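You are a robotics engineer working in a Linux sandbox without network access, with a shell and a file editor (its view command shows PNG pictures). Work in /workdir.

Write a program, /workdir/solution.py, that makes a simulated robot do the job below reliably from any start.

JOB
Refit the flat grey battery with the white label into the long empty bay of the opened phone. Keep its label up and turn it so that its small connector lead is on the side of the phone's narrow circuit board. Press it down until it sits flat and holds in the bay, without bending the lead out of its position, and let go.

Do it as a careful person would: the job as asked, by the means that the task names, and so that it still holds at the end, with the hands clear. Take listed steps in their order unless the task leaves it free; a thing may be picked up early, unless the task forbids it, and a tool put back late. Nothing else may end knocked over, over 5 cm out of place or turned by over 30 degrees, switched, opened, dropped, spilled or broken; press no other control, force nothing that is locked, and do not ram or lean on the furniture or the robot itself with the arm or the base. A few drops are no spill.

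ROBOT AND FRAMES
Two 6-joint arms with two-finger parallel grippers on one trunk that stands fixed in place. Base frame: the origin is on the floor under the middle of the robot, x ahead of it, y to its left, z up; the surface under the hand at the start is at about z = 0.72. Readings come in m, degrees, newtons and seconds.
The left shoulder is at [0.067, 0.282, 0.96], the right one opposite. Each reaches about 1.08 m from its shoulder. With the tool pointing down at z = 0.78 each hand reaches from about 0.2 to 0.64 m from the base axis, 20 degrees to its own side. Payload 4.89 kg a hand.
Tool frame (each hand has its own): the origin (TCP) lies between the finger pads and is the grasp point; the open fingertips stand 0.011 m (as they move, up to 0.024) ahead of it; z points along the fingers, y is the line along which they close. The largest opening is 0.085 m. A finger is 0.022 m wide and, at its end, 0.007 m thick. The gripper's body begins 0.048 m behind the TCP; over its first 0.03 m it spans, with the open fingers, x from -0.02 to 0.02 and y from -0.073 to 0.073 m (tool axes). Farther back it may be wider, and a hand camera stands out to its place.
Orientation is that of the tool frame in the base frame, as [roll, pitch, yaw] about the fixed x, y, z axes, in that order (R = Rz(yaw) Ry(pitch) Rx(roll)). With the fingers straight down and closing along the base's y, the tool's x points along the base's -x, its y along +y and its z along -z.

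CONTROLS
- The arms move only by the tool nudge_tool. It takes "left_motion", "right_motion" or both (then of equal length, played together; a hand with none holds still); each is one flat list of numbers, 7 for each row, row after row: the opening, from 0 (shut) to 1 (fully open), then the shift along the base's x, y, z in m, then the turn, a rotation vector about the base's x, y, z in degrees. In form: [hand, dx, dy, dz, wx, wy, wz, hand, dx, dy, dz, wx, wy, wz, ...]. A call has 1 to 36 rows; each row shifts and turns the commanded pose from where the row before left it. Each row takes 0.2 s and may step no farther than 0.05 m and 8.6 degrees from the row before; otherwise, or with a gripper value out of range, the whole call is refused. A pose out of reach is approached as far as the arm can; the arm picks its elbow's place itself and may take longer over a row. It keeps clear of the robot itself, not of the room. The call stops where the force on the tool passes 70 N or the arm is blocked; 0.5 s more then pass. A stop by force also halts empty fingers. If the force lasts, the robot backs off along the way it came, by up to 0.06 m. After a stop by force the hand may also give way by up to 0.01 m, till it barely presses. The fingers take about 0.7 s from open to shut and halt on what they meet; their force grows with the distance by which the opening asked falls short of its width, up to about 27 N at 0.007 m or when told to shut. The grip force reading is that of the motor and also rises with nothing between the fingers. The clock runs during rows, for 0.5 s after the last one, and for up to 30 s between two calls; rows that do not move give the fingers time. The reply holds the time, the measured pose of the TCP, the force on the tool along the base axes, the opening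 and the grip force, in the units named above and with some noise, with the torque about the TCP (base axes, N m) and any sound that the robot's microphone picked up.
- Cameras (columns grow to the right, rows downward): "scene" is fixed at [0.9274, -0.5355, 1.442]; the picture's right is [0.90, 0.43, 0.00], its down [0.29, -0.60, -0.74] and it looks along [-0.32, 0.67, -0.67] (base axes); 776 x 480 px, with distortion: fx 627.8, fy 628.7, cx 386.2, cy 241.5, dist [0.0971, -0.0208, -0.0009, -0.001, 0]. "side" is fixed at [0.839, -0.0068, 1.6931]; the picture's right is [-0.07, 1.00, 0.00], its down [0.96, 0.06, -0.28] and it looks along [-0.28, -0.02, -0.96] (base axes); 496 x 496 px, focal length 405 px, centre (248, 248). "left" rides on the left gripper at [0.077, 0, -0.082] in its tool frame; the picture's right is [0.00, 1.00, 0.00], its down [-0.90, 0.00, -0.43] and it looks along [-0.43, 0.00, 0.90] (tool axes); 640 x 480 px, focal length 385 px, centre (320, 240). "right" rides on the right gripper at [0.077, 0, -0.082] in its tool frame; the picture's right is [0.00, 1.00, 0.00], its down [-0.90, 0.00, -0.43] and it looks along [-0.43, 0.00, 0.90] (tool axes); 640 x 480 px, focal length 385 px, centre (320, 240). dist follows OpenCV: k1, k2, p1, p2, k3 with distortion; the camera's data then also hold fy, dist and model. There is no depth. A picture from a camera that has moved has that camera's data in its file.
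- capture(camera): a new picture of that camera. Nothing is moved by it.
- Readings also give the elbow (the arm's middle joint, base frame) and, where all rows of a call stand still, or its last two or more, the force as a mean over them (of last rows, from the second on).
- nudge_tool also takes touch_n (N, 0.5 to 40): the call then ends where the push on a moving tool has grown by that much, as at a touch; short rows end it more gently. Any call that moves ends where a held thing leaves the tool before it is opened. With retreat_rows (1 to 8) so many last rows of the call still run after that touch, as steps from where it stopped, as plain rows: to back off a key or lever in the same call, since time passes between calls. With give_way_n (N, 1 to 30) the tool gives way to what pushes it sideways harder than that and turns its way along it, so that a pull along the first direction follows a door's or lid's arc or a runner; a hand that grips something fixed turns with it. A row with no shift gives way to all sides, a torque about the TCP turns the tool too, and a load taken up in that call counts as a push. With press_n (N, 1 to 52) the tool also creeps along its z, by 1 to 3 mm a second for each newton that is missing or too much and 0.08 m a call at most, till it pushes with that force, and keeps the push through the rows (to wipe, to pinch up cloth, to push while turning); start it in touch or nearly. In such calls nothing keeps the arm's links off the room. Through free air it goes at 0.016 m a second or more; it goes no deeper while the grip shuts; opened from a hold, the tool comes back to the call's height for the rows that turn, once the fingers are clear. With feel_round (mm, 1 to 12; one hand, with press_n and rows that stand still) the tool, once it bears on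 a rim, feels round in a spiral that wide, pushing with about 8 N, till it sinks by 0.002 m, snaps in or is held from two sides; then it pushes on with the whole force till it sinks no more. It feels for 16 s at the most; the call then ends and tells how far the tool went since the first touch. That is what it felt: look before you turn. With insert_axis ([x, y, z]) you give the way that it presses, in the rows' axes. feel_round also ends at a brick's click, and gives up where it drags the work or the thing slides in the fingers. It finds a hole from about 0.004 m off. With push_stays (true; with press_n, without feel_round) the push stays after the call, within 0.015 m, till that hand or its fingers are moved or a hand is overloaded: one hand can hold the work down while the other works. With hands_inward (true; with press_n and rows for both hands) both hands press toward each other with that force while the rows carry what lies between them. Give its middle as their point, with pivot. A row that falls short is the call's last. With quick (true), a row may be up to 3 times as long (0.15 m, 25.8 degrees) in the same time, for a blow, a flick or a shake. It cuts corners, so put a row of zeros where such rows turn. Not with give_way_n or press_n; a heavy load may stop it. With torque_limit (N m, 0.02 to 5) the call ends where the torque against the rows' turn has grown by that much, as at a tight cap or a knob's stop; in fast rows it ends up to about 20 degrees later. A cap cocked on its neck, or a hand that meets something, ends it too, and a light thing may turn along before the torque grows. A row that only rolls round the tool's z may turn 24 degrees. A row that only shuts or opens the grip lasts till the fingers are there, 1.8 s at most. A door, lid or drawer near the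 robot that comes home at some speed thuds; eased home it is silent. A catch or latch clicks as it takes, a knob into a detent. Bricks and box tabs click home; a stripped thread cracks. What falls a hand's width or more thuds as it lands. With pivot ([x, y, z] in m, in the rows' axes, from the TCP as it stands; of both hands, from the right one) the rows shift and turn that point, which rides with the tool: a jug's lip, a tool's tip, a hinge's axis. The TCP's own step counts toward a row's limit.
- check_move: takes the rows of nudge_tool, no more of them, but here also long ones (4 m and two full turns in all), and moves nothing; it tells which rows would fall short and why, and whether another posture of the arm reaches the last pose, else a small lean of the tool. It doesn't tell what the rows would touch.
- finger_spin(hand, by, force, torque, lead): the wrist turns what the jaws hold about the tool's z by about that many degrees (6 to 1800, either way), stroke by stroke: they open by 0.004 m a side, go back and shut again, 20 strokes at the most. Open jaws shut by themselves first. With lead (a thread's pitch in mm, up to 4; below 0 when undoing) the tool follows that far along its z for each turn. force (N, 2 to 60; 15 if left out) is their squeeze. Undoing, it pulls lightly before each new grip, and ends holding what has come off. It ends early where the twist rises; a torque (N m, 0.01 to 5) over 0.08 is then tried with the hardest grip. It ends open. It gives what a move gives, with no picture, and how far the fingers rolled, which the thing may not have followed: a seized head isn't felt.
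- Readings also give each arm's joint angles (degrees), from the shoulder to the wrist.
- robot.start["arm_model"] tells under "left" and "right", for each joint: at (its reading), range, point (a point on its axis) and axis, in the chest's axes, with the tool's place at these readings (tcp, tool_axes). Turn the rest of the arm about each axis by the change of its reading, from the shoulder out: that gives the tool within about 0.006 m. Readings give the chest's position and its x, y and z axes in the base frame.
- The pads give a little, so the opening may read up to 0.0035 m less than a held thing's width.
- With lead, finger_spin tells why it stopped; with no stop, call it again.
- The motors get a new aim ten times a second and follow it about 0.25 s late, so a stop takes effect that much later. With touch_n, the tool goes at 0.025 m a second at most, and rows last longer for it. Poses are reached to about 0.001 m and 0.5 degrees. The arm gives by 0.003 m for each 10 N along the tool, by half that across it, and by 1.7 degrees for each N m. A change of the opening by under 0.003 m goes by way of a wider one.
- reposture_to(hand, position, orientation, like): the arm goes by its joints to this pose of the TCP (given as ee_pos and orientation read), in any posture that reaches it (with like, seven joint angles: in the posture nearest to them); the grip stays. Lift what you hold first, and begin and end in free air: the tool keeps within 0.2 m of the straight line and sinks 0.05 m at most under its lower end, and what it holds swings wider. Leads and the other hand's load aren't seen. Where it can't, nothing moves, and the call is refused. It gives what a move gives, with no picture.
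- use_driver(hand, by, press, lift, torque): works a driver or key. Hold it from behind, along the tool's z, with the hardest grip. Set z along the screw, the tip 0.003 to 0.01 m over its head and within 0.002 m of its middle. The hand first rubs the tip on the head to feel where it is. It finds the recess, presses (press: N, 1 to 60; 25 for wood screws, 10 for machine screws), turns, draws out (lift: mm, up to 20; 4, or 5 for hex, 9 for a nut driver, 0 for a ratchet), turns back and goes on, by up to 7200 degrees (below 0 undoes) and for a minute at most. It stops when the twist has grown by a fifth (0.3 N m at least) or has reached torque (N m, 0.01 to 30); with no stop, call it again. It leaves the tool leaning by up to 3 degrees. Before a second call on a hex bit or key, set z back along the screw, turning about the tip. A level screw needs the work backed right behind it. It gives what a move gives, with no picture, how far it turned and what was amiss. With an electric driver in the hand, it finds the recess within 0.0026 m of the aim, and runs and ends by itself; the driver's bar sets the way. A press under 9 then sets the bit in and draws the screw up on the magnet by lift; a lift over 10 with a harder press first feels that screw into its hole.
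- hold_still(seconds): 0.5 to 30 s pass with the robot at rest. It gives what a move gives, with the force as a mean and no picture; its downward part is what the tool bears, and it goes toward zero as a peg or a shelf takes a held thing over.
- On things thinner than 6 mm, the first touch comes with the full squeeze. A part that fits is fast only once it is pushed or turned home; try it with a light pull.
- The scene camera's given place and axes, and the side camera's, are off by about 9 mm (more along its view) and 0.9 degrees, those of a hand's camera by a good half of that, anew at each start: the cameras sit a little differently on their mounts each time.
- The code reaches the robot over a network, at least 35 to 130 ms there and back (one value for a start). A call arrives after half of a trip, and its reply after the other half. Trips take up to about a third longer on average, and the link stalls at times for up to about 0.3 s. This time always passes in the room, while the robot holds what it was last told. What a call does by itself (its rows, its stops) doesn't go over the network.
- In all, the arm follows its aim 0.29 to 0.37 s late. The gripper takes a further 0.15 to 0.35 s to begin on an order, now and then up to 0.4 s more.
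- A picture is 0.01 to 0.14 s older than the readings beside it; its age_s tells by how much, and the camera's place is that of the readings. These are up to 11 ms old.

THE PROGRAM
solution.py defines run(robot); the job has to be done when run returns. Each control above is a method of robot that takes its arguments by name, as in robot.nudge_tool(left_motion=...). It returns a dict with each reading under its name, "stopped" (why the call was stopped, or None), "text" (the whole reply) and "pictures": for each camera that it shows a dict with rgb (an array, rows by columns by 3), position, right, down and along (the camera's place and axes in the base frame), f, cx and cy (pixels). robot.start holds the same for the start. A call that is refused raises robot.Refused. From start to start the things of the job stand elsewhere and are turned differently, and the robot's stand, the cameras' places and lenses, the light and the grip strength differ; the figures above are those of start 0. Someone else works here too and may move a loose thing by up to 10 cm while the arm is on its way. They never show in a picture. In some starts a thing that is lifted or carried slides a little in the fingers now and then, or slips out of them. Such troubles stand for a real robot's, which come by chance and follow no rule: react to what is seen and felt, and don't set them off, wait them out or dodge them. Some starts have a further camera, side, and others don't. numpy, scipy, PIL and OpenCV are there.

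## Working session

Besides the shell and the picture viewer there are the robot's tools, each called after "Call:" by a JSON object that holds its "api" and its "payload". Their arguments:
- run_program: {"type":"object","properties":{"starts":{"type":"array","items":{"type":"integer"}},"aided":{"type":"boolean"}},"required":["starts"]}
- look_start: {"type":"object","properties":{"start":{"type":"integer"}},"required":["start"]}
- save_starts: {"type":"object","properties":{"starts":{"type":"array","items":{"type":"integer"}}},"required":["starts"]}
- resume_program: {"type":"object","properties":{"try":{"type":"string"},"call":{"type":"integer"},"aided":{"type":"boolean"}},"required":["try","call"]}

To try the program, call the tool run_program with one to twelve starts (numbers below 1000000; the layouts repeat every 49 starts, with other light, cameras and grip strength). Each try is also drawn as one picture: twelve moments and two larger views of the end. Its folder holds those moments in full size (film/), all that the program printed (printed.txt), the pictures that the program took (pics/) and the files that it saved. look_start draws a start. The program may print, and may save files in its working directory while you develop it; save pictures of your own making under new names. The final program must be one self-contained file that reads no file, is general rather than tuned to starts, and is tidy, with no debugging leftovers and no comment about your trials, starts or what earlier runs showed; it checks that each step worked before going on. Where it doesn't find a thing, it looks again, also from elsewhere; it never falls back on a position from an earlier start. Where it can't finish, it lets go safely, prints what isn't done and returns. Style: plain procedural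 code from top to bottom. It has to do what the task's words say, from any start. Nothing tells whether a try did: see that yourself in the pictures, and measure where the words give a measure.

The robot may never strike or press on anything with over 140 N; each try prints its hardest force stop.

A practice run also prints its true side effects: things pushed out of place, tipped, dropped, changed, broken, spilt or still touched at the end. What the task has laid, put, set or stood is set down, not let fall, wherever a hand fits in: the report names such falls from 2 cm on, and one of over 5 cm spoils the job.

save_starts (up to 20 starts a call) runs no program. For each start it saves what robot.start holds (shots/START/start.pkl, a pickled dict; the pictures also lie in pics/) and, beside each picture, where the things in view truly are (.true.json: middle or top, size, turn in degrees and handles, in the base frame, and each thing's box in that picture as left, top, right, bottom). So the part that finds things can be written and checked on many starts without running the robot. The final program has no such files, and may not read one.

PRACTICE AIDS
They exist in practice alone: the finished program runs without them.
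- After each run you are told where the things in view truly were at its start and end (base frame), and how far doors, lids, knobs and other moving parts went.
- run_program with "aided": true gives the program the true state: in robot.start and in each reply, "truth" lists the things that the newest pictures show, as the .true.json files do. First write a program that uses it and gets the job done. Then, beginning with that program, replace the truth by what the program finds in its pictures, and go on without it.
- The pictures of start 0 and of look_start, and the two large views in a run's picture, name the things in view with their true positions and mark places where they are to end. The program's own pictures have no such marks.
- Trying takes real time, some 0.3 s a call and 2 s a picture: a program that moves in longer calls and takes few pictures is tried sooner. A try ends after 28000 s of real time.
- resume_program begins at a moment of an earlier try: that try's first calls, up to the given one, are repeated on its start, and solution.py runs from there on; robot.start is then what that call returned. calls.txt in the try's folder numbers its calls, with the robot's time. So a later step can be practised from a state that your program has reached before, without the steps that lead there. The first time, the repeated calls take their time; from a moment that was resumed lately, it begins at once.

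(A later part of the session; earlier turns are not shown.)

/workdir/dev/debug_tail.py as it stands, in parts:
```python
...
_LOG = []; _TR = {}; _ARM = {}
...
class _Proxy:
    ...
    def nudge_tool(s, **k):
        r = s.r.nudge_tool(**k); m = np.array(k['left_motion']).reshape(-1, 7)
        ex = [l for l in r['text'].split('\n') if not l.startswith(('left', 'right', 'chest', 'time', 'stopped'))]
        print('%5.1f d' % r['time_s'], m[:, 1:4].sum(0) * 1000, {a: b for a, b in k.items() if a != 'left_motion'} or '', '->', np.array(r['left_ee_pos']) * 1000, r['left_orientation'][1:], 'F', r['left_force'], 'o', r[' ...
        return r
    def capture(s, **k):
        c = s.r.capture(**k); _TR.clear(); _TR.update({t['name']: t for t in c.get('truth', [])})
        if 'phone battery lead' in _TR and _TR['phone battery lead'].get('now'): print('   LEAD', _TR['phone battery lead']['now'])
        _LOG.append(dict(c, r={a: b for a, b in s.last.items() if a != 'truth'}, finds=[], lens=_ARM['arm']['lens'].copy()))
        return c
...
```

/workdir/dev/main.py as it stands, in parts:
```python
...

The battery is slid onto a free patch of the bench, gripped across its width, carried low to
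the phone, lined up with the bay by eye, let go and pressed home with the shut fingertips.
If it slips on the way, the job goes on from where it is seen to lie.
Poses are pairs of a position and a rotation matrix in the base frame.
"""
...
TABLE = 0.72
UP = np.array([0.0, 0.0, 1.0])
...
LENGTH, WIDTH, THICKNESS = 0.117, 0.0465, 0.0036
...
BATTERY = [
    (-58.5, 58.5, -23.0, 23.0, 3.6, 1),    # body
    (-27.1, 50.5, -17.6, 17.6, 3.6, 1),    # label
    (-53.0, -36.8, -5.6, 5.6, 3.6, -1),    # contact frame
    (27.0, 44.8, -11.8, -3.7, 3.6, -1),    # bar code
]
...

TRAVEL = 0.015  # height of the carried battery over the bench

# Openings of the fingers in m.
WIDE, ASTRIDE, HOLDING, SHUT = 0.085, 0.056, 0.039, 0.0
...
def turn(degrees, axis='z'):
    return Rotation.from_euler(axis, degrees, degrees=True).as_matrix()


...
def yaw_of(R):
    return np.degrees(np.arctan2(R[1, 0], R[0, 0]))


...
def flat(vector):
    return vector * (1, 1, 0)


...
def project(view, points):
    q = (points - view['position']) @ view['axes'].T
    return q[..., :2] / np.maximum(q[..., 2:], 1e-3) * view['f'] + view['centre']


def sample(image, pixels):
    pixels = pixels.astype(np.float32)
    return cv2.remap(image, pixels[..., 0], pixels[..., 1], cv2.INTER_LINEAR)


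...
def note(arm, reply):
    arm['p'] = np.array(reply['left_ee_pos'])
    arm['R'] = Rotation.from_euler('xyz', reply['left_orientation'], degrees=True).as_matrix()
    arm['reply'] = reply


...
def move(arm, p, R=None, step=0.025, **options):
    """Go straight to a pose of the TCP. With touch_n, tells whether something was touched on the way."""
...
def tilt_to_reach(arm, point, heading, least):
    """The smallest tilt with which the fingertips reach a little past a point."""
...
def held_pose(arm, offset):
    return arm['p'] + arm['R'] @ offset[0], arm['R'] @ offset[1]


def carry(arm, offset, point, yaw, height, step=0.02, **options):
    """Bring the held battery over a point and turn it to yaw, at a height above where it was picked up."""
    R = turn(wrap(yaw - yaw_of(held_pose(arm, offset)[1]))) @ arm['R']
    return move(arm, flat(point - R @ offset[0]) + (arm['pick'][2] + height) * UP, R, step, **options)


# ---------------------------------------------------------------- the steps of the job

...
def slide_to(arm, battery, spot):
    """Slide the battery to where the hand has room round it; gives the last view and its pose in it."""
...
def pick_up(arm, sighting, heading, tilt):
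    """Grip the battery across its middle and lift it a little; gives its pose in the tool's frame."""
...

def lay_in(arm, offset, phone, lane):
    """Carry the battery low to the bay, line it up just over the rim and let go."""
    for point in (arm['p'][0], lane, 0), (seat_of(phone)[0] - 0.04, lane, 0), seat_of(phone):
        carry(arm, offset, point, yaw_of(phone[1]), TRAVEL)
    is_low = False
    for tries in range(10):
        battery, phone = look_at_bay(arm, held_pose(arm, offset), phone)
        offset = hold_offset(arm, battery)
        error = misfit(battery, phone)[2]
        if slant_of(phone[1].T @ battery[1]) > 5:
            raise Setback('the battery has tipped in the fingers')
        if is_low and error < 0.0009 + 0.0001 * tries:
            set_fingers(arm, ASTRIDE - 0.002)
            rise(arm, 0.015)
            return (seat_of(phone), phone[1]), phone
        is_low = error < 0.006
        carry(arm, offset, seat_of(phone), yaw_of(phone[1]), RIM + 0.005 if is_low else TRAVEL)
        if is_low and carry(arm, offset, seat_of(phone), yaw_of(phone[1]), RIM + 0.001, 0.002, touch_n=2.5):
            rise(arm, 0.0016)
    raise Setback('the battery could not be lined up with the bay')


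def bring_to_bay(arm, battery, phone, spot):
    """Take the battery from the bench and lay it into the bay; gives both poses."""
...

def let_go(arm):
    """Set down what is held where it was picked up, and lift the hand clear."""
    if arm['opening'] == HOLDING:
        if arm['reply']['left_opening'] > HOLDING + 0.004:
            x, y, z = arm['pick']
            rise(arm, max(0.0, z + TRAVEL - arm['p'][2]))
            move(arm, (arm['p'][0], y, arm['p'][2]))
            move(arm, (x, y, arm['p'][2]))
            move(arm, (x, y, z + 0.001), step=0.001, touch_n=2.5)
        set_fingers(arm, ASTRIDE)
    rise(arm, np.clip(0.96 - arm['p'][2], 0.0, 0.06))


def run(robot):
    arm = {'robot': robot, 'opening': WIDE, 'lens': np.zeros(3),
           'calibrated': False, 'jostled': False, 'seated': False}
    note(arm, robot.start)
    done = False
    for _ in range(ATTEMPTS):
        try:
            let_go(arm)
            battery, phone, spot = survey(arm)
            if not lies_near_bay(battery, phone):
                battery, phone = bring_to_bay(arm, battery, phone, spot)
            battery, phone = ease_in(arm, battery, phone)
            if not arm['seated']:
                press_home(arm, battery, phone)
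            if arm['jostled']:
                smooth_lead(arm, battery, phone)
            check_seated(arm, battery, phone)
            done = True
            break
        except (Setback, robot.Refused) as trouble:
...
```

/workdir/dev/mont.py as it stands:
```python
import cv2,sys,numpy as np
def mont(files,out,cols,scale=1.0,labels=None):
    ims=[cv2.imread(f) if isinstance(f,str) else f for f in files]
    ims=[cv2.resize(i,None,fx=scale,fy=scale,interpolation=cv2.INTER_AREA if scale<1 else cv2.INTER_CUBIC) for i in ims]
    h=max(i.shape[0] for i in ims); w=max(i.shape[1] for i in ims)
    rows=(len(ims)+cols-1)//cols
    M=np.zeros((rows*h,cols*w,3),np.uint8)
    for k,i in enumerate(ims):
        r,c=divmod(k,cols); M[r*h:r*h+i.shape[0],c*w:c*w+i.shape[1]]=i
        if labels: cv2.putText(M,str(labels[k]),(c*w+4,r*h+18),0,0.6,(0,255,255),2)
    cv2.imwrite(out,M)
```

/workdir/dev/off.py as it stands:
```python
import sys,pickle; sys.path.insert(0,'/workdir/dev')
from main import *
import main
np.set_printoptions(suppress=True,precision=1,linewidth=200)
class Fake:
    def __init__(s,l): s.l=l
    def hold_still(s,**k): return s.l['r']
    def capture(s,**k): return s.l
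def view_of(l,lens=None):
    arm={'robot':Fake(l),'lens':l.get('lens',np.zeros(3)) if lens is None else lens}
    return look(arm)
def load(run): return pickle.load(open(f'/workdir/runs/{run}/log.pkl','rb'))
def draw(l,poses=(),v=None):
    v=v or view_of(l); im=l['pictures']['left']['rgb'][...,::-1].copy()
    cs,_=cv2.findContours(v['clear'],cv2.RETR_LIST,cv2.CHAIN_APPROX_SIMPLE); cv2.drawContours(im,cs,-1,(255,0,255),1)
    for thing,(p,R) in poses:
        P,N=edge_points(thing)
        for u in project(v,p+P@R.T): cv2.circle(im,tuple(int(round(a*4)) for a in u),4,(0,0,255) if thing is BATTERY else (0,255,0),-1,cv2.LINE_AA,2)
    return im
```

```bash
cd /workdir/dev; cat > det.py <<'E'
from off import *
from mont import mont
import glob,os
def maps(view,battery,step=0.5):
    x, y = np.meshgrid(np.arange(-85, 85, step), np.arange(-50, 50, step))
    pixels = project(view, battery[0] + np.dstack([x/1000, y/1000, np.full_like(x, THICKNESS)]) @ battery[1].T)
    shade = cv2.GaussianBlur(sample(view['shade'], pixels), (0, 0), 1.5)
    top = cv2.morphologyEx(shade, cv2.MORPH_TOPHAT, np.ones((27, 27),np.uint8))
    zone=(abs(x)<66)&(abs(y)<31)&(sample(view['clear'],pixels)>0)
    for x0,x1,y0,y1 in ((-29,52,-19.5,19.5),(-53,-37,-5,5),(-34,-20,-45,-22)):
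        zone&=~((x>x0)&(x<x1)&(y>y0)&(y<y1))
    op=cv2.morphologyEx(top*zone,cv2.MORPH_OPEN,np.ones((5,5),np.uint8))
    return shade,top,zone,op,x,y
if __name__=='__main__':
  ims=[];lab=[]
  for r in sorted(glob.glob('../runs/0*/log.pkl')):
    r=os.path.basename(os.path.dirname(r))
    if not r.startswith(tuple(sys.argv[1:])): continue
    L=load(r); n=0
    for i,l in enumerate(L):
        f=[f for f in l['finds'] if f[0]=='phone battery']
        if not f or l['r']['left_opening']>0.005: continue
        n+=1
        if n!=2: continue
        v=view_of(l); b=f[0][2][1]
        shade,top,zone,op,x,y=maps(v,b)
        srt=np.sort(op.ravel())[::-1]
        print(r,i,'level at 10/20/40 mm2: %.3f %.3f %.3f'%(srt[40],srt[80],srt[160]))
        g=np.clip(np.exp(shade)-30,0,255).astype(np.uint8); im=np.dstack([g,g,g]); im[~zone,0]//=2
        im[op>0.06]=(0,255,255); im[op>0.1]=(0,0,255)
        ims.append(im[::-1].copy()); lab.append(r)
  mont(ims,'m1.png',5,0.9,lab)
E
python det.py 014 024 028 022
```

```text
014_start0 3 level at 10/20/40 mm2: 0.276 0.268 0.224
014_start1 3 level at 10/20/40 mm2: 0.267 0.260 0.213
014_start2 3 level at 10/20/40 mm2: 0.309 0.299 0.250
014_start3 3 level at 10/20/40 mm2: 0.295 0.287 0.243
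014_start38 3 level at 10/20/40 mm2: 0.326 0.317 0.271
014_start5 3 level at 10/20/40 mm2: 0.287 0.279 0.233
022_start1 3 level at 10/20/40 mm2: 0.258 0.249 0.205
022_start38 3 level at 10/20/40 mm2: 0.302 0.293 0.246
024_start10 3 level at 10/20/40 mm2: 0.276 0.274 0.233
024_start11 3 level at 10/20/40 mm2: 0.327 0.320 0.270
024_start12 3 level at 10/20/40 mm2: 0.303 0.296 0.251
024_start13 3 level at 10/20/40 mm2: 0.311 0.306 0.256
024_start14 3 level at 10/20/40 mm2: 0.292 0.286 0.240
024_start6 3 level at 10/20/40 mm2: 0.352 0.343 0.287
024_start8 3 level at 10/20/40 mm2: 0.258 0.249 0.208
024_start9 3 level at 10/20/40 mm2: 0.721 0.565 0.349
028_start17 3 level at 10/20/40 mm2: 0.816 0.729 0.473
028_start19 3 level at 10/20/40 mm2: 0.308 0.301 0.249
028_start30 3 level at 10/20/40 mm2: 0.445 0.432 0.389
028_start39 3 level at 10/20/40 mm2: 0.236 0.228 0.198
028_start4 3 level at 10/20/40 mm2: 0.180 0.168 0.160
```

View /workdir/dev/m1.png

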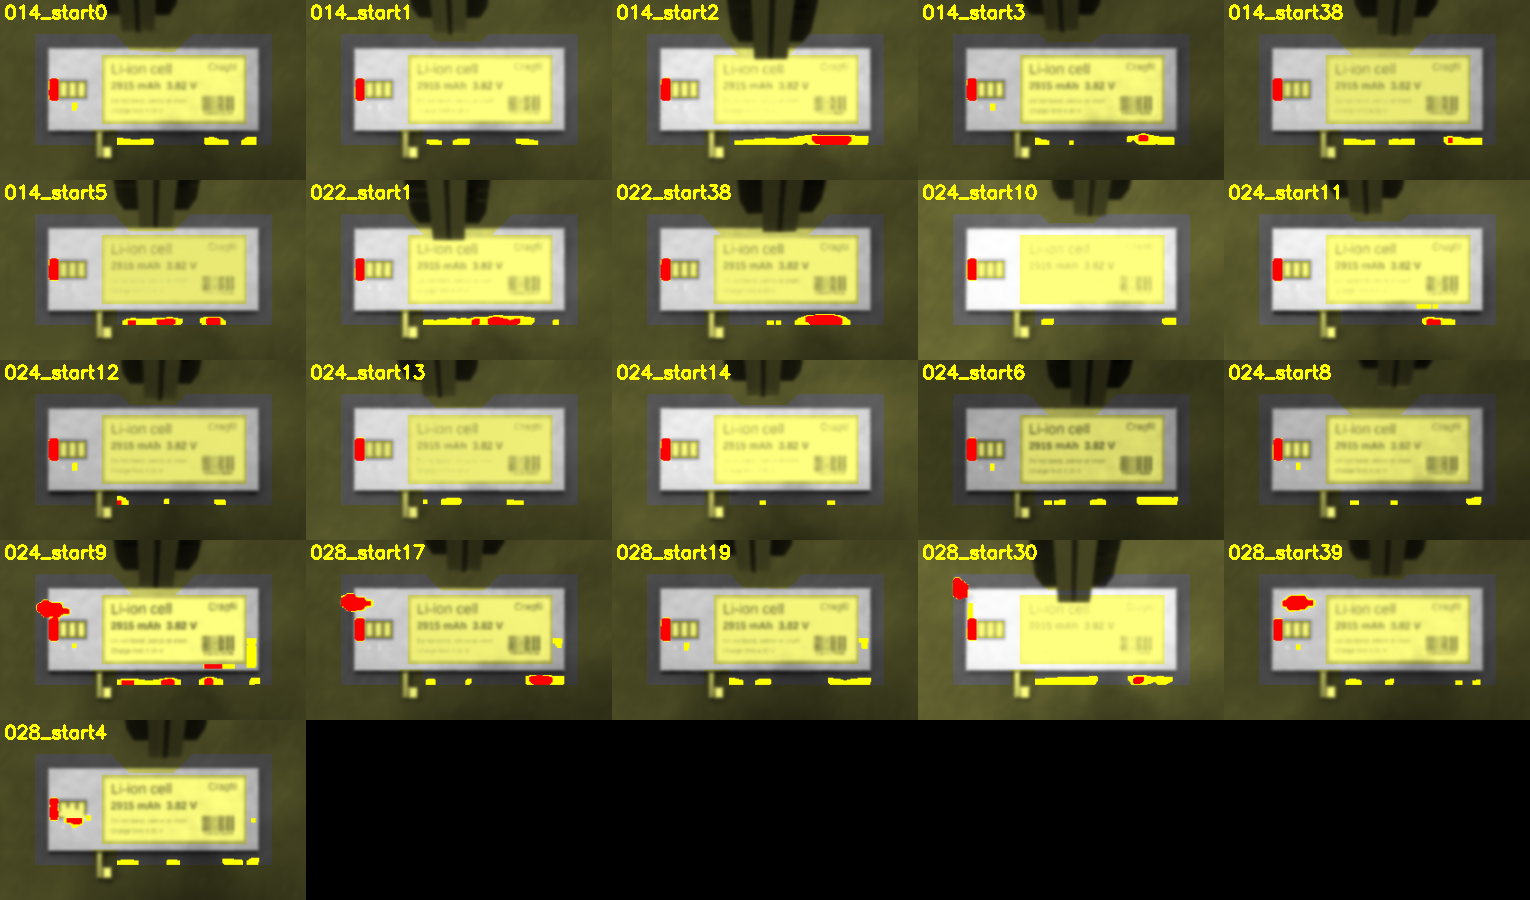

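```bash
cd /workdir/dev; cat > det.py <<'E'
from off import *
from mont import mont
import glob,os
def maps(view,battery,step=0.5):
    x, y = np.meshgrid(np.arange(-85, 85, step), np.arange(-50, 50, step))
    pixels = project(view, battery[0] + np.dstack([x/1000, y/1000, np.full_like(x, THICKNESS)]) @ battery[1].T)
    shade = cv2.GaussianBlur(sample(view['shade'], pixels), (0, 0), 1.0)
    def inside(r,m): return (x>r[0]-m)&(x<r[1]+m)&(y>r[2]-m)&(y<r[3]+m)
    body,label,frame,_=BATTERY
    hidden=sample(view['clear'],pixels)==0
    own=inside(label,1.5)|inside(frame,1.5)|hidden
    plain=inside(body,-2)&~own
    grey=np.median(shade[plain&(x<label[0])])
    light=np.exp(shade-grey)
    k=np.ones((37,37),np.uint8)
    ground=cv2.dilate(cv2.erode(np.where(own,9,light).astype(np.float32),k),k)
    zone=inside(body,7)&~inside(label,1.5)&~inside(frame,-1)&~hidden&~inside((-34,-20,-45,-22),0)
    op=cv2.morphologyEx((light-ground)*zone,cv2.MORPH_OPEN,np.ones((6,6),np.uint8))
    head=np.percentile(shade,99.5)-grey
    return shade,head,zone,op,x,y
if __name__=='__main__':
  ims=[];lab=[]
  for r in sorted(glob.glob('../runs/0*/log.pkl')):
    r=os.path.basename(os.path.dirname(r))
    if not r.startswith(tuple(sys.argv[2:])): continue
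    L=load(r); n=0
    for i,l in enumerate(L):
        f=[f for f in l['finds'] if f[0]=='phone battery']
        if not f or l['r']['left_opening']>0.005: continue
        n+=1
        if n!=int(sys.argv[1]): continue
        v=view_of(l); b=f[0][2][1]
        shade,head,zone,op,x,y=maps(v,b)
        srt=np.sort(op.ravel())[::-1]
        print(r,i,'level at 10/20/40 mm2: %.3f %.3f %.3f'%(srt[40],srt[80],srt[160]),'headroom %.2f'%head)
        g=np.clip(np.exp(shade)-30,0,255).astype(np.uint8); im=np.dstack([g,g,g]); im[~zone,0]//=2
        im[op>0.07]=(0,255,0); im[op>0.12]=(0,0,255)
        ims.append(im[::-1].copy()); lab.append(r)
  mont(ims,'m1.png',5,0.9,lab)
E
python det.py 2 014 024 028 022 027
```

```text
014_start0 3 level at 10/20/40 mm2: 0.048 0.048 0.046 headroom 0.18
014_start1 3 level at 10/20/40 mm2: 0.041 0.041 0.039 headroom 0.13
014_start2 3 level at 10/20/40 mm2: 0.088 0.083 0.075 headroom 0.10
014_start3 3 level at 10/20/40 mm2: 0.064 0.058 0.052 headroom 0.22
014_start38 3 level at 10/20/40 mm2: 0.043 0.041 0.039 headroom 0.12
014_start5 3 level at 10/20/40 mm2: 0.048 0.045 0.041 headroom 0.09
022_start1 3 level at 10/20/40 mm2: 0.064 0.062 0.059 headroom 0.12
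022_start38 3 level at 10/20/40 mm2: 0.084 0.080 0.071 headroom 0.12
024_start10 3 level at 10/20/40 mm2: 0.041 0.041 0.038 headroom 0.01
024_start11 3 level at 10/20/40 mm2: 0.050 0.047 0.044 headroom 0.07
024_start12 3 level at 10/20/40 mm2: 0.048 0.047 0.044 headroom 0.18
024_start13 3 level at 10/20/40 mm2: 0.041 0.038 0.036 headroom 0.08
024_start14 3 level at 10/20/40 mm2: 0.039 0.038 0.036 headroom 0.09
024_start6 3 level at 10/20/40 mm2: 0.047 0.046 0.045 headroom 0.24
024_start8 3 level at 10/20/40 mm2: 0.050 0.046 0.042 headroom 0.25
024_start9 3 level at 10/20/40 mm2: 0.540 0.371 0.227 headroom 0.19
028_start17 3 level at 10/20/40 mm2: 0.652 0.555 0.311 headroom 0.17
028_start19 3 level at 10/20/40 mm2: 0.049 0.046 0.043 headroom 0.19
028_start30 3 level at 10/20/40 mm2: 0.256 0.228 0.215 headroom 0.02
028_start39 3 level at 10/20/40 mm2: 0.216 0.216 0.207 headroom 0.20
028_start4 3 level at 10/20/40 mm2: 0.141 0.072 0.051 headroom 0.21
```

View /workdir/dev/m1.png

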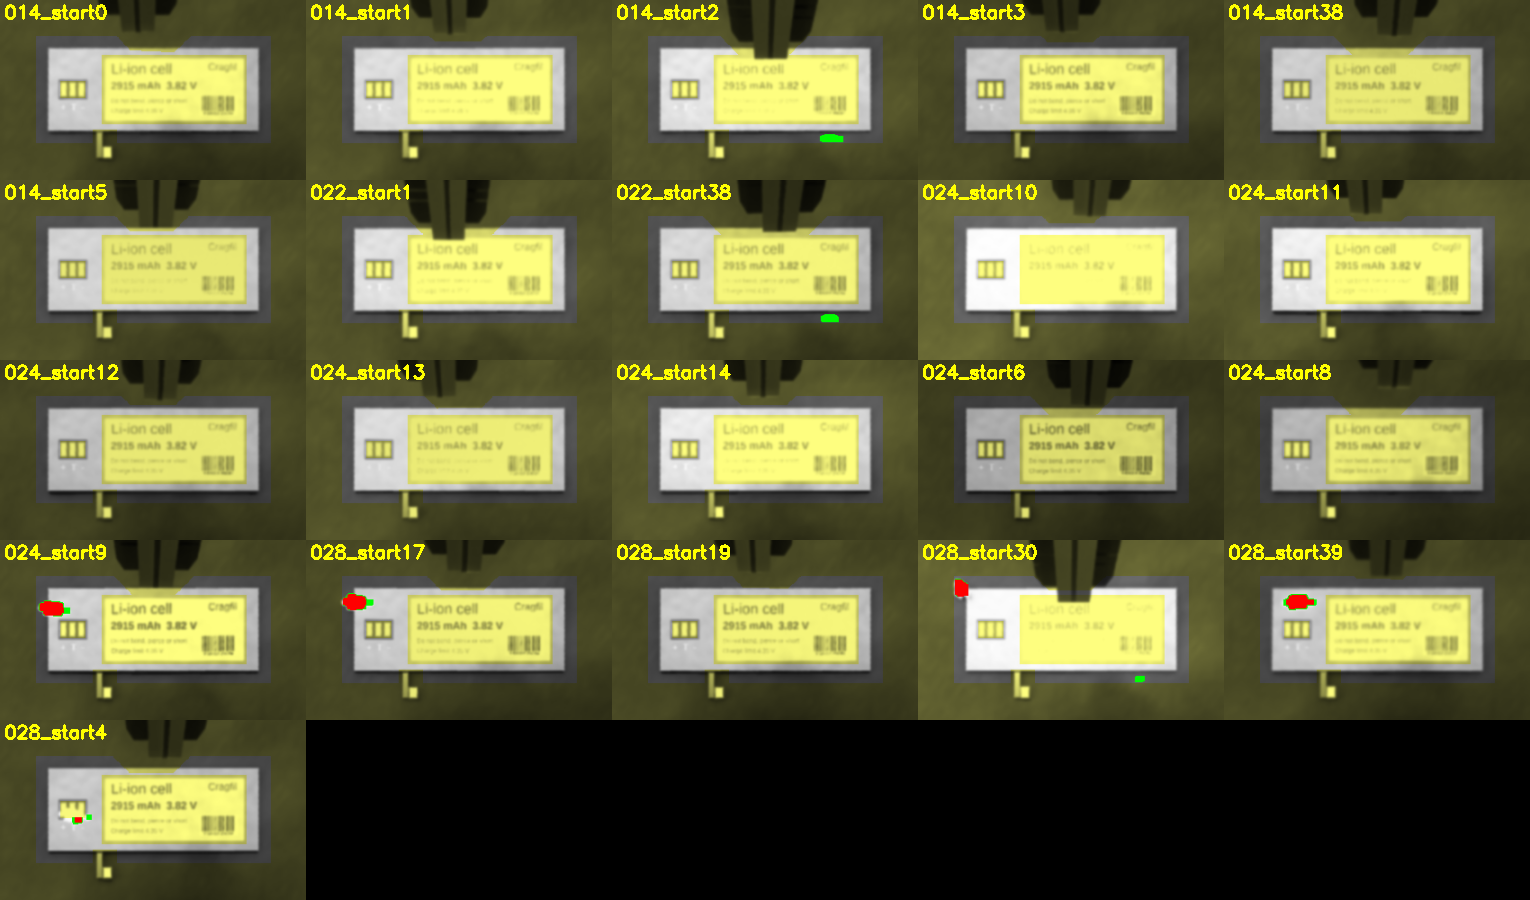

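```bash
cd /workdir/dev; cp main.py main_v2.py; python - <<'E'
s=open('main.py').read()
s=s.replace('''The battery is slid onto a free patch of the bench, gripped across its width, carried low to
the phone, lined up with the bay by eye, let go and pressed home with the shut fingertips.
If it slips on the way, the job goes on from where it is seen to lie.
''','''The battery is freed of any small part that lies on it and brought to a free patch of the bench.
There it is gripped across its width, carried low to the phone, lined up with the bay by eye,
let go and pressed home with the shut fingertips. If it slips on the way, the job goes on from
where it is seen to lie.
''')
s=s.replace('''TRAVEL = 0.015  # height of the carried battery over the bench
''','''TRAVEL = 0.015  # height of the carried battery over the bench
SLOPE = 29      # degrees at which a loose part slides off the battery
''')
s=s.replace('''def lay_in(arm, offset, phone, lane):''','''def shed_loose_parts(arm, battery, spot):
    """Tip the battery over the place where it lay and put it down on the spot; gives its pose there.

    A thin bright part on the bright battery hardly shows in a picture, and must not be carried off.
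    """
    found = battery[0] if arm['found'] is None else arm['found']
    way = flat(spot - found)
    way *= 0.032 / max(0.032, np.linalg.norm(way))
    sighting = slide_to(arm, battery, found + way)
    arm['found'] = found
    yaw = yaw_of(sighting[1][1])
    heading = (yaw + 45) % 180 - 45
    ahead, left, _ = turn(heading).T
    offset = pick_up(arm, sighting, heading, tilt_to_reach(arm, found, heading, least=10))
    carry(arm, offset, found + way / 2 - 0.02 * ahead, yaw, TRAVEL)
    p, R = arm['p'], arm['R']
    end = held_pose(arm, offset)[0] + ahead * LENGTH / 2
    tipping = Rotation.from_rotvec(left * SLOPE, degrees=True).as_matrix()
    move(arm, flat(end) + (TABLE + 0.003) * UP + tipping @ (p - end), tipping @ R, step=0.002)
    move(arm, p, R, step=0.004)
    arm['shed'] = True
    carry(arm, offset, spot, yaw, TRAVEL)
    arm['rest'] = flat(arm['p']) + arm['rest'][2] * UP
    let_go(arm)
    return spot, turn(yaw)


def lay_in(arm, offset, phone, lane):''')
s=s.replace("arm['pick']","arm['rest']")
s=s.replace('"""Set down what is held where it was picked up, and lift the hand clear."""','"""Set down what is held on its resting place, and lift the hand clear."""')
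s=s.replace("at a height above where it was picked up","at a height above its resting place")
s=s.replace('''    arm = {'robot': robot, 'opening': WIDE, 'lens': np.zeros(3),
           'calibrated': False, 'jostled': False, 'seated': False}
    note(arm, robot.start)
''','''    arm = {'robot': robot, 'opening': WIDE, 'lens': np.zeros(3), 'found': None,
           'calibrated': False, 'shed': False, 'jostled': False, 'seated': False}
    note(arm, robot.nudge_tool(right_motion=[1, -0.025, 0, 0, 0, 0, 0] * 4))  # the idle hand makes room
''')
s=s.replace('''                battery, phone = bring_to_bay(arm, battery, phone, spot)
''','''                if not arm['shed']:
                    battery = shed_loose_parts(arm, battery, spot)
                battery, phone = bring_to_bay(arm, battery, phone, spot)
''')
# move let_go ahead of the steps that use it
i=s.index('def let_go(arm):'); j=s.index('def run(robot):')
lg=s[i:j]; s=s[:i]+s[j:]
s=s.replace('# ---------------------------------------------------------------- the steps of the job',lg+'# ---------------------------------------------------------------- the steps of the job')
open('main.py','w').write(s)
d=open('debug_tail.py').read()
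d=d.replace("m = np.array(k['left_motion'])","m = np.array(k.get('left_motion') or k['right_motion'])").replace("if a != 'left_motion'}","if 'motion' not in a}")
d=d.replace("        _LOG.append(dict(c,","""        for n in ('battery cover', 'phone display', 'toothpick pot'):
            if n in _TR:
                k = (_TR[n]['centre'], _TR[n]['yaw'], _TR[n]['tilt'])
                if _ARM.get(n) != k: print('   OBJ', n, k)
                _ARM[n] = k
        _LOG.append(dict(c,""")
open('debug_tail.py','w').write(d)
E
cat main.py debug_tail.py > ../solution.py; python -c "import ast;ast.parse(open('/workdir/solution.py').read())"
```

```text
(no output)
```

Call:
{"api": "run_program", "payload": {"starts": [0,9,19,30,17,47], "aided": true}}

```text
start 0: the program ran to its end; ended at 371 s after 239 calls; force stops 0; side effects: none; picture: runs/029_start0/film.png
truly, at the start (base frame, m): opened phone middle [0.926, 0.035, 0.723], turned -4.0 degrees; navy curtain middle [0.674, -0.332, 1.033], its own corners [[0.654, -0.499, 0.153], [0.683, -0.158, 0.154], [0.687, -0.155, 1.91], [0.669, -0.5, 1.91]], 2% lying open; alcohol bottle cap middle [0.45, -0.05, 0.822], turned 90.0 degrees; alcohol bottle middle [0.45, -0.05, 0.766], turned 90.0 degrees; plastic spudger middle [0.55, 0.35, 0.723], turned 90.0 degrees; parts case handle middle [0.465, 0.1, 0.806], turned to -0.0 degrees (shut 0.0, open 178.0); parts case lid middle [0.45, 0.1, 0.792], turned to -0.0 degrees (shut 0.0, open 100.0); parts case latch middle [0.492, 0.1, 0.756], turned to 0.0 degrees (shut 0.0, open 80.0); teal precision screwdriver middle [0.55, 0.156, 0.728], turned 90.0 degrees; rosin block middle [0.446, 0.122, 0.731], turned 95.0 degrees; glass screen guard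 middle [0.702, 0.321, 0.72], turned 142.0 degrees; aluminium parts case middle [0.45, 0.1, 0.745], turned 90.0 degrees; driver swivel cap middle [0.55, 0.087, 0.726], turned to 0.0 degrees (shut 0.0, open 360.0); sealed cleaner tin middle [0.779, 0.223, 0.788], turned 83.0 degrees; spare flex board middle [0.438, 0.076, 0.736], turned 113.0 degrees; amber tape roll middle [0.444, 0.074, 0.729], turned 87.0 degrees
truly, at the end (base frame, m): opened phone middle [0.929, 0.035, 0.723], turned -4.0 degrees; toothpick pot cap middle [0.809, -0.076, 0.784], turned 90.0 degrees; toothpick pot middle [0.809, -0.076, 0.752], turned 90.0 degrees; alcohol bottle cap middle [0.45, -0.05, 0.822], turned 90.0 degrees; board screw middle [0.86, 0.014, 0.724], turned -4.0 degrees; board screw middle [0.86, 0.055, 0.724], turned -4.0 degrees; board screw middle [0.869, 0.021, 0.725], turned -4.0 degrees; sealed cleaner tin middle [0.779, 0.223, 0.788], turned 83.0 degrees; battery cover middle [0.823, 0.137, 0.72], turned -34.0 degrees; phone display middle [0.827, 0.217, 0.792], turned 173.0 degrees; board screw middle [0.891, 0.004, 0.723], turned -4.0 degrees; phone battery lead middle [0.897, 0.016, 0.724], turned to 0.8 degrees (shut 0.0, open 95.0); alcohol bottle middle [0.45, -0.05, 0.766], turned 90.0 degrees; driver swivel cap middle [0.55, 0.087, 0.726], turned to 0.0 degrees (shut 0.0, open 360.0); sim tray middle [0.911, -0.078, 0.746], turned 96.0 degrees; sim card middle [0.915, -0.077, 0.747], turned 96.0 degrees
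truly, parts that move: parts case handle turns from 0 (shut) to 178 (open) degrees: -0 at the start, -0 to -0 on the way, -0 at the end; parts case lid turns from 0 (shut) to 100 (open) degrees: -0 at the start, -0 to -0 on the way, -0 at the end; parts case latch turns from 0 (shut) to 80 (open) degrees: 0 at the start, 0 to 0 on the way, 0 at the end; driver swivel cap turns from 0 (shut) to 360 (open) degrees: 0 at the start, 0 to 0 on the way, 0 at the end; phone battery lead turns from 0 (shut) to 95 (open) degrees: -0 at the start, -0 to 5 on the way, 0.8 at the end
Setback: the battery slipped out of the fingers
Setback: the battery slipped out of the fingers
Setback: the battery slipped out of the fingers
Setback: the battery slipped out of the fingers
Setback: the battery slipped out of the fingers
Done: the battery sits in the bay.

start 9: the program ran to its end; ended at 191 s after 127 calls; force stops 0; side effects: none; picture: runs/029_start9/film.png
truly, at the start (base frame, m): opened phone middle [0.892, 0.004, 0.723], turned 6.0 degrees; sealed cleaner tin middle [0.729, 0.173, 0.788], turned 83.0 degrees; alcohol bottle cap middle [0.4, -0.1, 0.822], turned 90.0 degrees; lamp lower arm middle [0.839, 0.308, 0.942], turned to -0.0 degrees (shut -15.0, open 35.0); navy curtain middle [0.624, -0.382, 1.033], its own corners [[0.604, -0.549, 0.153], [0.633, -0.208, 0.154], [0.637, -0.205, 1.91], [0.619, -0.55, 1.91]], 2% lying open; glass screen guard middle [0.652, 0.271, 0.72], turned 142.0 degrees; phone display middle [0.777, 0.167, 0.792], turned 173.0 degrees; white wiping rag middle [0.743, 0.313, 0.724], its own corners [[0.743, 0.214, 0.721], [0.679, 0.306, 0.721], [0.746, 0.407, 0.721], [0.681, 0.321, 0.723]], 58% lying open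; alcohol bottle middle [0.4, -0.1, 0.766], turned 90.0 degrees; plastic spudger middle [0.5, 0.3, 0.723], turned 90.0 degrees; lamp swivel middle [0.818, 0.338, 0.767], turned to -0.0 degrees (shut -70.0, open 70.0); nipper handle middle [0.787, 0.24, 0.728], turned to -0.0 degrees (shut 0.0, open 28.0); repair book cover middle [0.645, 0.438, 0.734], turned to -0.0 degrees (shut 0.0, open 180.0); repair book middle [0.645, 0.438, 0.727], turned 86.0 degrees; black flex board middle [0.808, 0.236, 0.721], turned 90.0 degrees; steel nippers middle [0.811, 0.22, 0.723], turned 90.0 degrees
truly, at the end (base frame, m): opened phone middle [0.892, 0.004, 0.723], turned 6.0 degrees; alcohol bottle cap middle [0.4, -0.1, 0.822], turned 90.0 degrees; phone display middle [0.777, 0.167, 0.792], turned 173.0 degrees; sealed cleaner tin middle [0.729, 0.173, 0.788], turned 83.0 degrees; toothpick pot cap middle [0.759, -0.126, 0.784], turned 90.0 degrees; battery cover middle [0.756, 0.069, 0.72], turned -10.0 degrees; alcohol bottle middle [0.4, -0.1, 0.766], turned 90.0 degrees; board screw middle [0.82, 0.011, 0.724], turned 6.0 degrees; board screw middle [0.827, -0.029, 0.724], turned 6.0 degrees; board screw middle [0.835, -0.021, 0.725], turned 6.0 degrees; toothpick pot middle [0.759, -0.126, 0.752], turned 90.0 degrees; phone battery lead middle [0.862, -0.021, 0.724], turned to -0.0 degrees (shut 0.0, open 95.0); board screw middle [0.86, -0.034, 0.723], turned 6.0 degrees; phone battery middle [0.886, 0.015, 0.723], turned 6.0 degrees; sim tray middle [0.861, -0.128, 0.746], turned 96.0 degrees; sim card middle [0.865, -0.127, 0.747], turned 96.0 degrees
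truly, parts that move: lamp lower arm turns from -15 (shut) to 35 (open) degrees: -0 at the start, -0 to -0 on the way, -0 at the end; lamp swivel turns from -70 (shut) to 70 (open) degrees: -0 at the start, -0 to -0 on the way, -0 at the end; nipper handle turns from 0 (shut) to 28 (open) degrees: -0 at the start, -0 to -0 on the way, -0 at the end; repair book cover turns from 0 (shut) to 180 (open) degrees: -0 at the start, -0 to -0 on the way, -0 at the end; phone battery lead turns from 0 (shut) to 95 (open) degrees: -0 at the start, -0 to -0 on the way, -0 at the end; parts case handle turns from 0 (shut) to 178 (open) degrees: -0 at the start, -0 to -0 on the way, -0 at the end; driver swivel cap turns from 0 (shut) to 360 (open) degrees: 0 at the start, 0 to 0 on the way, 0 at the end; parts case latch turns from 0 (shut) to 80 (open) degrees: 0 at the start, 0 to 0 on the way, 0 at the end
Setback: the battery slipped out of the fingers
Done: the battery sits in the bay.

start 19: the program ran to its end; ended at 127 s after 90 calls; force stops 0; side effects: none; picture: runs/029_start19/film.png
truly, at the start (base frame, m): opened phone middle [0.88, -0.046, 0.723], turned 2.0 degrees; navy curtain middle [0.624, -0.432, 1.033], its own corners [[0.605, -0.599, 0.153], [0.633, -0.258, 0.154], [0.637, -0.255, 1.91], [0.619, -0.6, 1.91]], 2% lying open; lamp lower arm middle [0.839, 0.258, 0.942], turned to -0.0 degrees (shut -15.0, open 35.0); sealed cleaner tin middle [0.729, 0.124, 0.788], turned 83.0 degrees; phone display middle [0.777, 0.118, 0.792], turned 173.0 degrees; glass screen guard middle [0.652, 0.221, 0.72], turned 142.0 degrees; white wiping rag middle [0.743, 0.263, 0.724], its own corners [[0.743, 0.165, 0.721], [0.678, 0.257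, 0.721], [0.746, 0.357, 0.721], [0.681, 0.271, 0.723]], 58% lying open; lamp swivel middle [0.818, 0.288, 0.767], turned to -0.0 degrees (shut -70.0, open 70.0); alcohol bottle cap middle [0.4, -0.15, 0.822], turned 90.0 degrees; nipper handle middle [0.787, 0.19, 0.728], turned to -0.0 degrees (shut 0.0, open 28.0); repair book cover middle [0.645, 0.388, 0.734], turned to -0.0 degrees (shut 0.0, open 180.0); repair book middle [0.645, 0.388, 0.727], turned 86.0 degrees; black flex board middle [0.808, 0.187, 0.721], turned 90.0 degrees; steel nippers middle [0.811, 0.17, 0.723], turned 90.0 degrees; plastic spudger middle [0.5, 0.25, 0.723], turned 90.0 degrees; alcohol bottle middle [0.4, -0.15, 0.766], turned 90.0 degrees
truly, at the end (base frame, m): opened phone middle [0.88, -0.045, 0.723], turned 2.0 degrees; sealed cleaner tin middle [0.729, 0.124, 0.788], turned 83.0 degrees; phone display middle [0.777, 0.118, 0.792], turned 173.0 degrees; battery cover middle [0.76, 0.038, 0.72], turned -37.0 degrees; alcohol bottle cap middle [0.4, -0.15, 0.822], turned 90.0 degrees; board screw middle [0.808, -0.034, 0.724], turned 2.0 degrees; board screw middle [0.822, -0.066, 0.725], turned 2.0 degrees; board screw middle [0.813, -0.074, 0.724], turned 2.0 degrees; toothpick pot cap middle [0.759, -0.176, 0.784], turned 90.0 degrees; navy curtain middle [0.624, -0.432, 1.033], its own corners [[0.605, -0.599, 0.153], [0.633, -0.258, 0.154], [0.637, -0.255, 1.91], [0.619, -0.6, 1.91]], 2% lying open; toothpick middle [0.755, -0.165, 0.753], turned 90.0 degrees; phone battery lead middle [0.849, -0.069, 0.724], turned to -0.0 degrees (shut 0.0, open 95.0); board screw middle [0.845, -0.081, 0.723], turned 2.0 degrees; alcohol bottle middle [0.4, -0.15, 0.766], turned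 90.0 degrees; black mini screwdriver middle [0.868, 0.117, 0.724], turned 58.0 degrees; toothpick middle [0.754, -0.172, 0.753], turned 90.0 degrees
truly, parts that move: lamp lower arm turns from -15 (shut) to 35 (open) degrees: -0 at the start, -0 to -0 on the way, -0 at the end; lamp swivel turns from -70 (shut) to 70 (open) degrees: -0 at the start, -0 to -0 on the way, -0 at the end; nipper handle turns from 0 (shut) to 28 (open) degrees: -0 at the start, -0 to -0 on the way, -0 at the end; repair book cover turns from 0 (shut) to 180 (open) degrees: -0 at the start, -0 to -0 on the way, -0 at the end; parts case handle turns from 0 (shut) to 178 (open) degrees: -0 at the start, -0 to -0 on the way, -0 at the end; phone battery lead turns from 0 (shut) to 95 (open) degrees: -0 at the start, -0 to -0 on the way, -0 at the end; driver swivel cap turns from 0 (shut) to 360 (open) degrees: 0 at the start, 0 to 0 on the way, 0 at the end; parts case latch turns from 0 (shut) to 80 (open) degrees: 0 at the start, 0 to 0 on the way, 0 at the end
Done: the battery sits in the bay.

start 30: the program ran to its end; ended at 213 s after 143 calls; force stops 0; side effects: none; picture: runs/029_start30/film.png
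truly, at the start (base frame, m): opened phone middle [0.833, -0.065, 0.723], turned -8.0 degrees; lamp lower arm middle [0.789, 0.258, 0.942], turned to -0.0 degrees (shut -15.0, open 35.0); lamp swivel middle [0.768, 0.288, 0.767], turned to -0.0 degrees (shut -70.0, open 70.0); alcohol bottle cap middle [0.35, -0.15, 0.822], turned 90.0 degrees; navy curtain middle [0.574, -0.432, 1.033], its own corners [[0.554, -0.599, 0.153], [0.583, -0.258, 0.154], [0.587, -0.255, 1.91], [0.569, -0.6, 1.91]], 2% lying open; desk lamp middle [0.807, 0.277, 0.739], turned 90.0 degrees; white wiping rag middle [0.693, 0.263, 0.724], its own corners [[0.693, 0.164, 0.721], [0.629, 0.256, 0.721], [0.696, 0.357, 0.721], [0.631, 0.271, 0.723]], 58% lying open; alcohol bottle middle [0.35, -0.15, 0.766], turned 90.0 degrees; phone display middle [0.727, 0.117, 0.792], turned 173.0 degrees; nipper handle middle [0.737, 0.19, 0.728], turned to -0.0 degrees (shut 0.0, open 28.0); toothpick pot cap middle [0.709, -0.176, 0.784], turned 90.0 degrees; sealed cleaner tin middle [0.679, 0.123, 0.788], turned 83.0 degrees; black flex board middle [0.758, 0.186, 0.721], turned 90.0 degrees; red dust cloth middle [0.81, 0.439, 0.725], its own corners [[0.767, 0.365, 0.729], [0.768, 0.366, 0.73], [0.849, 0.366, 0.731], [0.854, 0.368, 0.723]], 18% lying open; toothpick middle [0.7, -0.179, 0.753], turned 90.0 degrees; blue eraser middle [0.881, 0.365, 0.724], turned 86.0 degrees
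truly, at the end (base frame, m): opened phone middle [0.833, -0.065, 0.723], turned -8.0 degrees; alcohol bottle cap middle [0.35, -0.15, 0.822], turned 90.0 degrees; phone display middle [0.727, 0.117, 0.792], turned 173.0 degrees; sealed cleaner tin middle [0.679, 0.123, 0.788], turned 83.0 degrees; alcohol bottle middle [0.35, -0.15, 0.766], turned 90.0 degrees; battery cover middle [0.73, 0.035, 0.72], turned -53.0 degrees; board screw middle [0.765, -0.041, 0.724], turned -8.0 degrees; board screw middle [0.772, -0.075, 0.725], turned -8.0 degrees; board screw middle [0.762, -0.081, 0.724], turned -8.0 degrees; black mini screwdriver middle [0.818, 0.116, 0.724], turned 58.0 degrees; steel probe middle [0.812, 0.095, 0.722], turned 60.0 degrees; opening pick middle [0.822, 0.083, 0.72], turned 78.0 degrees; phone battery lead middle [0.799, -0.083, 0.724], turned to -0.0 degrees (shut 0.0, open 95.0); phone battery middle [0.83, -0.053, 0.723], turned -8.0 degrees; toothpick pot cap middle [0.709, -0.176, 0.784], turned 90.0 degrees; board screw middle [0.793, -0.094, 0.723], turned -8.0 degrees
truly, parts that move: lamp lower arm turns from -15 (shut) to 35 (open) degrees: -0 at the start, -0 to -0 on the way, -0 at the end; lamp swivel turns from -70 (shut) to 70 (open) degrees: -0 at the start, -0 to -0 on the way, -0 at the end; nipper handle turns from 0 (shut) to 28 (open) degrees: -0 at the start, -0 to -0 on the way, -0 at the end; repair book cover turns from 0 (shut) to 180 (open) degrees: -0 at the start, -0 to -0 on the way, -0 at the end; parts case handle turns from 0 (shut) to 178 (open) degrees: -0 at the start, -0 to -0 on the way, -0 at the end; phone battery lead turns from 0 (shut) to 95 (open) degrees: -0 at the start, -0 to -0 on the way,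 -0 at the end; parts case lid turns from 0 (shut) to 100 (open) degrees: -0 at the start, -0 to -0 on the way, -0 at the end; driver swivel cap turns from 0 (shut) to 360 (open) degrees: 0 at the start, 0 to 0 on the way, 0 at the end
Setback: the battery slipped out of the fingers
Setback: the battery did not come up level
Done: the battery sits in the bay.

start 17: the program ran to its end; ended at 129 s after 87 calls; force stops 0; side effects: none; picture: runs/029_start17/film.png
truly, at the start (base frame, m): opened phone middle [0.85, 0.063, 0.723], turned 10.0 degrees; lamp lower arm middle [0.789, 0.358, 0.942], turned to -0.0 degrees (shut -15.0, open 35.0); sealed cleaner tin middle [0.679, 0.223, 0.788], turned 83.0 degrees; phone display middle [0.727, 0.217, 0.792], turned 173.0 degrees; alcohol bottle cap middle [0.35, -0.05, 0.822], turned 90.0 degrees; nipper handle middle [0.737, 0.29, 0.728], turned to -0.0 degrees (shut 0.0, open 28.0); lamp swivel middle [0.768, 0.388, 0.767], turned to -0.0 degrees (shut -70.0, open 70.0); glass screen guard middle [0.602, 0.321, 0.72], turned 142.0 degrees; white wiping rag middle [0.693, 0.363, 0.724], its own corners [[0.693, 0.264, 0.721], [0.629, 0.356, 0.721], [0.696, 0.457, 0.721], [0.631, 0.371, 0.723]], 58% lying open; steel nippers middle [0.761, 0.27, 0.723], turned 90.0 degrees; black flex board middle [0.758, 0.286, 0.721], turned 90.0 degrees; navy curtain middle [0.574, -0.332, 1.033], its own corners [[0.554, -0.499, 0.153], [0.583, -0.158, 0.154], [0.587, -0.155, 1.91], [0.569, -0.5, 1.91]], 2% lying open; suction cup middle [0.775, 0.249, 0.726], turned 90.0 degrees; alcohol bottle middle [0.35, -0.05, 0.766], turned 90.0 degrees; tweezer leaf middle [0.813, 0.268, 0.724], turned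 to -0.0 degrees (shut 0.0, open 3.0); pink tweezers middle [0.818, 0.275, 0.72], turned 53.0 degrees
truly, at the end (base frame, m): opened phone middle [0.85, 0.063, 0.723], turned 10.0 degrees; toothpick pot cap middle [0.709, -0.076, 0.784], turned 90.0 degrees; alcohol bottle cap middle [0.35, -0.05, 0.822], turned 90.0 degrees; toothpick pot middle [0.709, -0.076, 0.752], turned 90.0 degrees; board screw middle [0.787, 0.026, 0.724], turned 10.0 degrees; board screw middle [0.778, 0.065, 0.724], turned 10.0 degrees; board screw middle [0.795, 0.035, 0.725], turned 10.0 degrees; alcohol bottle middle [0.35, -0.05, 0.766], turned 90.0 degrees; sim tray middle [0.811, -0.078, 0.746], turned 96.0 degrees; sim card middle [0.815, -0.077, 0.747], turned 96.0 degrees; board screw middle [0.821, 0.023, 0.723], turned 10.0 degrees; phone battery lead middle [0.823, 0.036, 0.724], turned to -0.0 degrees (shut 0.0, open 95.0); phone case middle [0.816, -0.081, 0.749], turned 132.0 degrees; battery cover middle [0.718, 0.121, 0.72], turned -4.0 degrees; phone display middle [0.727, 0.217, 0.792], turned 173.0 degrees; phone battery middle [0.844, 0.074, 0.723], turned 10.0 degrees
truly, parts that move: lamp lower arm turns from -15 (shut) to 35 (open) degrees: -0 at the start, -0 to -0 on the way, -0 at the end; nipper handle turns from 0 (shut) to 28 (open) degrees: -0 at the start, -0 to -0 on the way, -0 at the end; lamp swivel turns from -70 (shut) to 70 (open) degrees: -0 at the start, -0 to -0 on the way, -0 at the end; tweezer leaf turns from 0 (shut) to 3 (open) degrees: -0 at the start, -0 to -0 on the way, -0 at the end; lamp upper arm turns from -30 (shut) to 30 (open) degrees: -0 at the start, -0 to -0 on the way, -0 at the end; phone battery lead turns from 0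 (shut) to 95 (open) degrees: -0 at the start, -0 to -0 on the way, -0 at the end; driver swivel cap turns from 0 (shut) to 360 (open) degrees: 0 at the start, 0 to 0 on the way, 0 at the end
Done: the battery sits in the bay.

start 47: the program ran to its end; ended at 130 s after 91 calls; force stops 0; side effects: none; picture: runs/029_start47/film.png
truly, at the start (base frame, m): opened phone middle [0.86, 0.029, 0.723], turned -1.0 degrees; navy curtain middle [0.575, -0.333, 1.033], its own corners [[0.554, -0.501, 0.153], [0.585, -0.16, 0.154], [0.587, -0.155, 1.91], [0.569, -0.5, 1.91]], 2% lying open; sealed cleaner tin middle [0.679, 0.223, 0.788], turned 83.0 degrees; phone display middle [0.727, 0.217, 0.792], turned 173.0 degrees; toothpick pot cap middle [0.709, -0.076, 0.784], turned 90.0 degrees; alcohol bottle cap middle [0.35, -0.05, 0.822], turned 90.0 degrees; glass screen guard middle [0.602, 0.321, 0.72], turned 142.0 degrees; lamp lower arm middle [0.789, 0.358, 0.942], turned to -0.0 degrees (shut -15.0, open 35.0); toothpick middle [0.7, -0.079, 0.753], turned 90.0 degrees; teal precision screwdriver middle [0.45, 0.156, 0.728], turned 90.0 degrees; toothpick middle [0.705, -0.065, 0.753], turned 90.0 degrees; parts case handle middle [0.365, 0.1, 0.806], turned to -0.0 degrees (shut 0.0, open 178.0); toothpick pot middle [0.709, -0.076, 0.752], turned 90.0 degrees; toothpick middle [0.719, -0.077, 0.753], turned 90.0 degrees; toothpick middle [0.718, -0.069, 0.753], turned 90.0 degrees; plastic spudger middle [0.45, 0.35, 0.723], turned 90.0 degrees
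truly, at the end (base frame, m): opened phone middle [0.86, 0.029, 0.723], turned -1.0 degrees; toothpick pot cap middle [0.709, -0.076, 0.784], turned 90.0 degrees; toothpick middle [0.705, -0.065, 0.753], turned 90.0 degrees; toothpick middle [0.704, -0.072, 0.753], turned 90.0 degrees; toothpick middle [0.7, -0.079, 0.753], turned 90.0 degrees; alcohol bottle cap middle [0.35, -0.05, 0.822], turned 90.0 degrees; toothpick pot middle [0.709, -0.076, 0.752], turned 90.0 degrees; board screw middle [0.789, 0.044, 0.724], turned -1.0 degrees; board screw middle [0.792, 0.004, 0.724], turned -1.0 degrees; board screw middle [0.801, 0.011, 0.725], turned -1.0 degrees; sim tray middle [0.811, -0.078, 0.746], turned 96.0 degrees; sim card middle [0.815, -0.077, 0.747], turned 96.0 degrees; battery cover middle [0.758, 0.112, 0.72], turned -14.0 degrees; phone case middle [0.816, -0.081, 0.749], turned 132.0 degrees; board screw middle [0.824, -0.005, 0.723], turned -1.0 degrees; phone battery lead middle [0.828, 0.007, 0.724], turned to -0.0 degrees (shut 0.0, open 95.0)
truly, parts that move: lamp lower arm turns from -15 (shut) to 35 (open) degrees: -0 at the start, -0 to -0 on the way, -0 at the end; parts case handle turns from 0 (shut) to 178 (open) degrees: -0 at the start, -0 to -0 on the way, -0 at the end; parts case latch turns from 0 (shut) to 80 (open) degrees: 0 at the start, 0 to 0 on the way, 0 at the end; parts case lid turns from 0 (shut) to 100 (open) degrees: -0 at the start, -0 to -0 on the way, -0 at the end; driver swivel cap turns from 0 (shut) to 360 (open) degrees: 0 at the start, 0 to 0 on the way, 0 at the end; nipper handle turns from 0 (shut) to 28 (open) degrees: -0 at the start, -0 to -0 on the way, -0 at the end; phone battery lead turns from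 0 (shut) to 95 (open) degrees: -0 at the start, -0 to -0 on the way, -0 at the end
Done: the battery sits in the bay.
```

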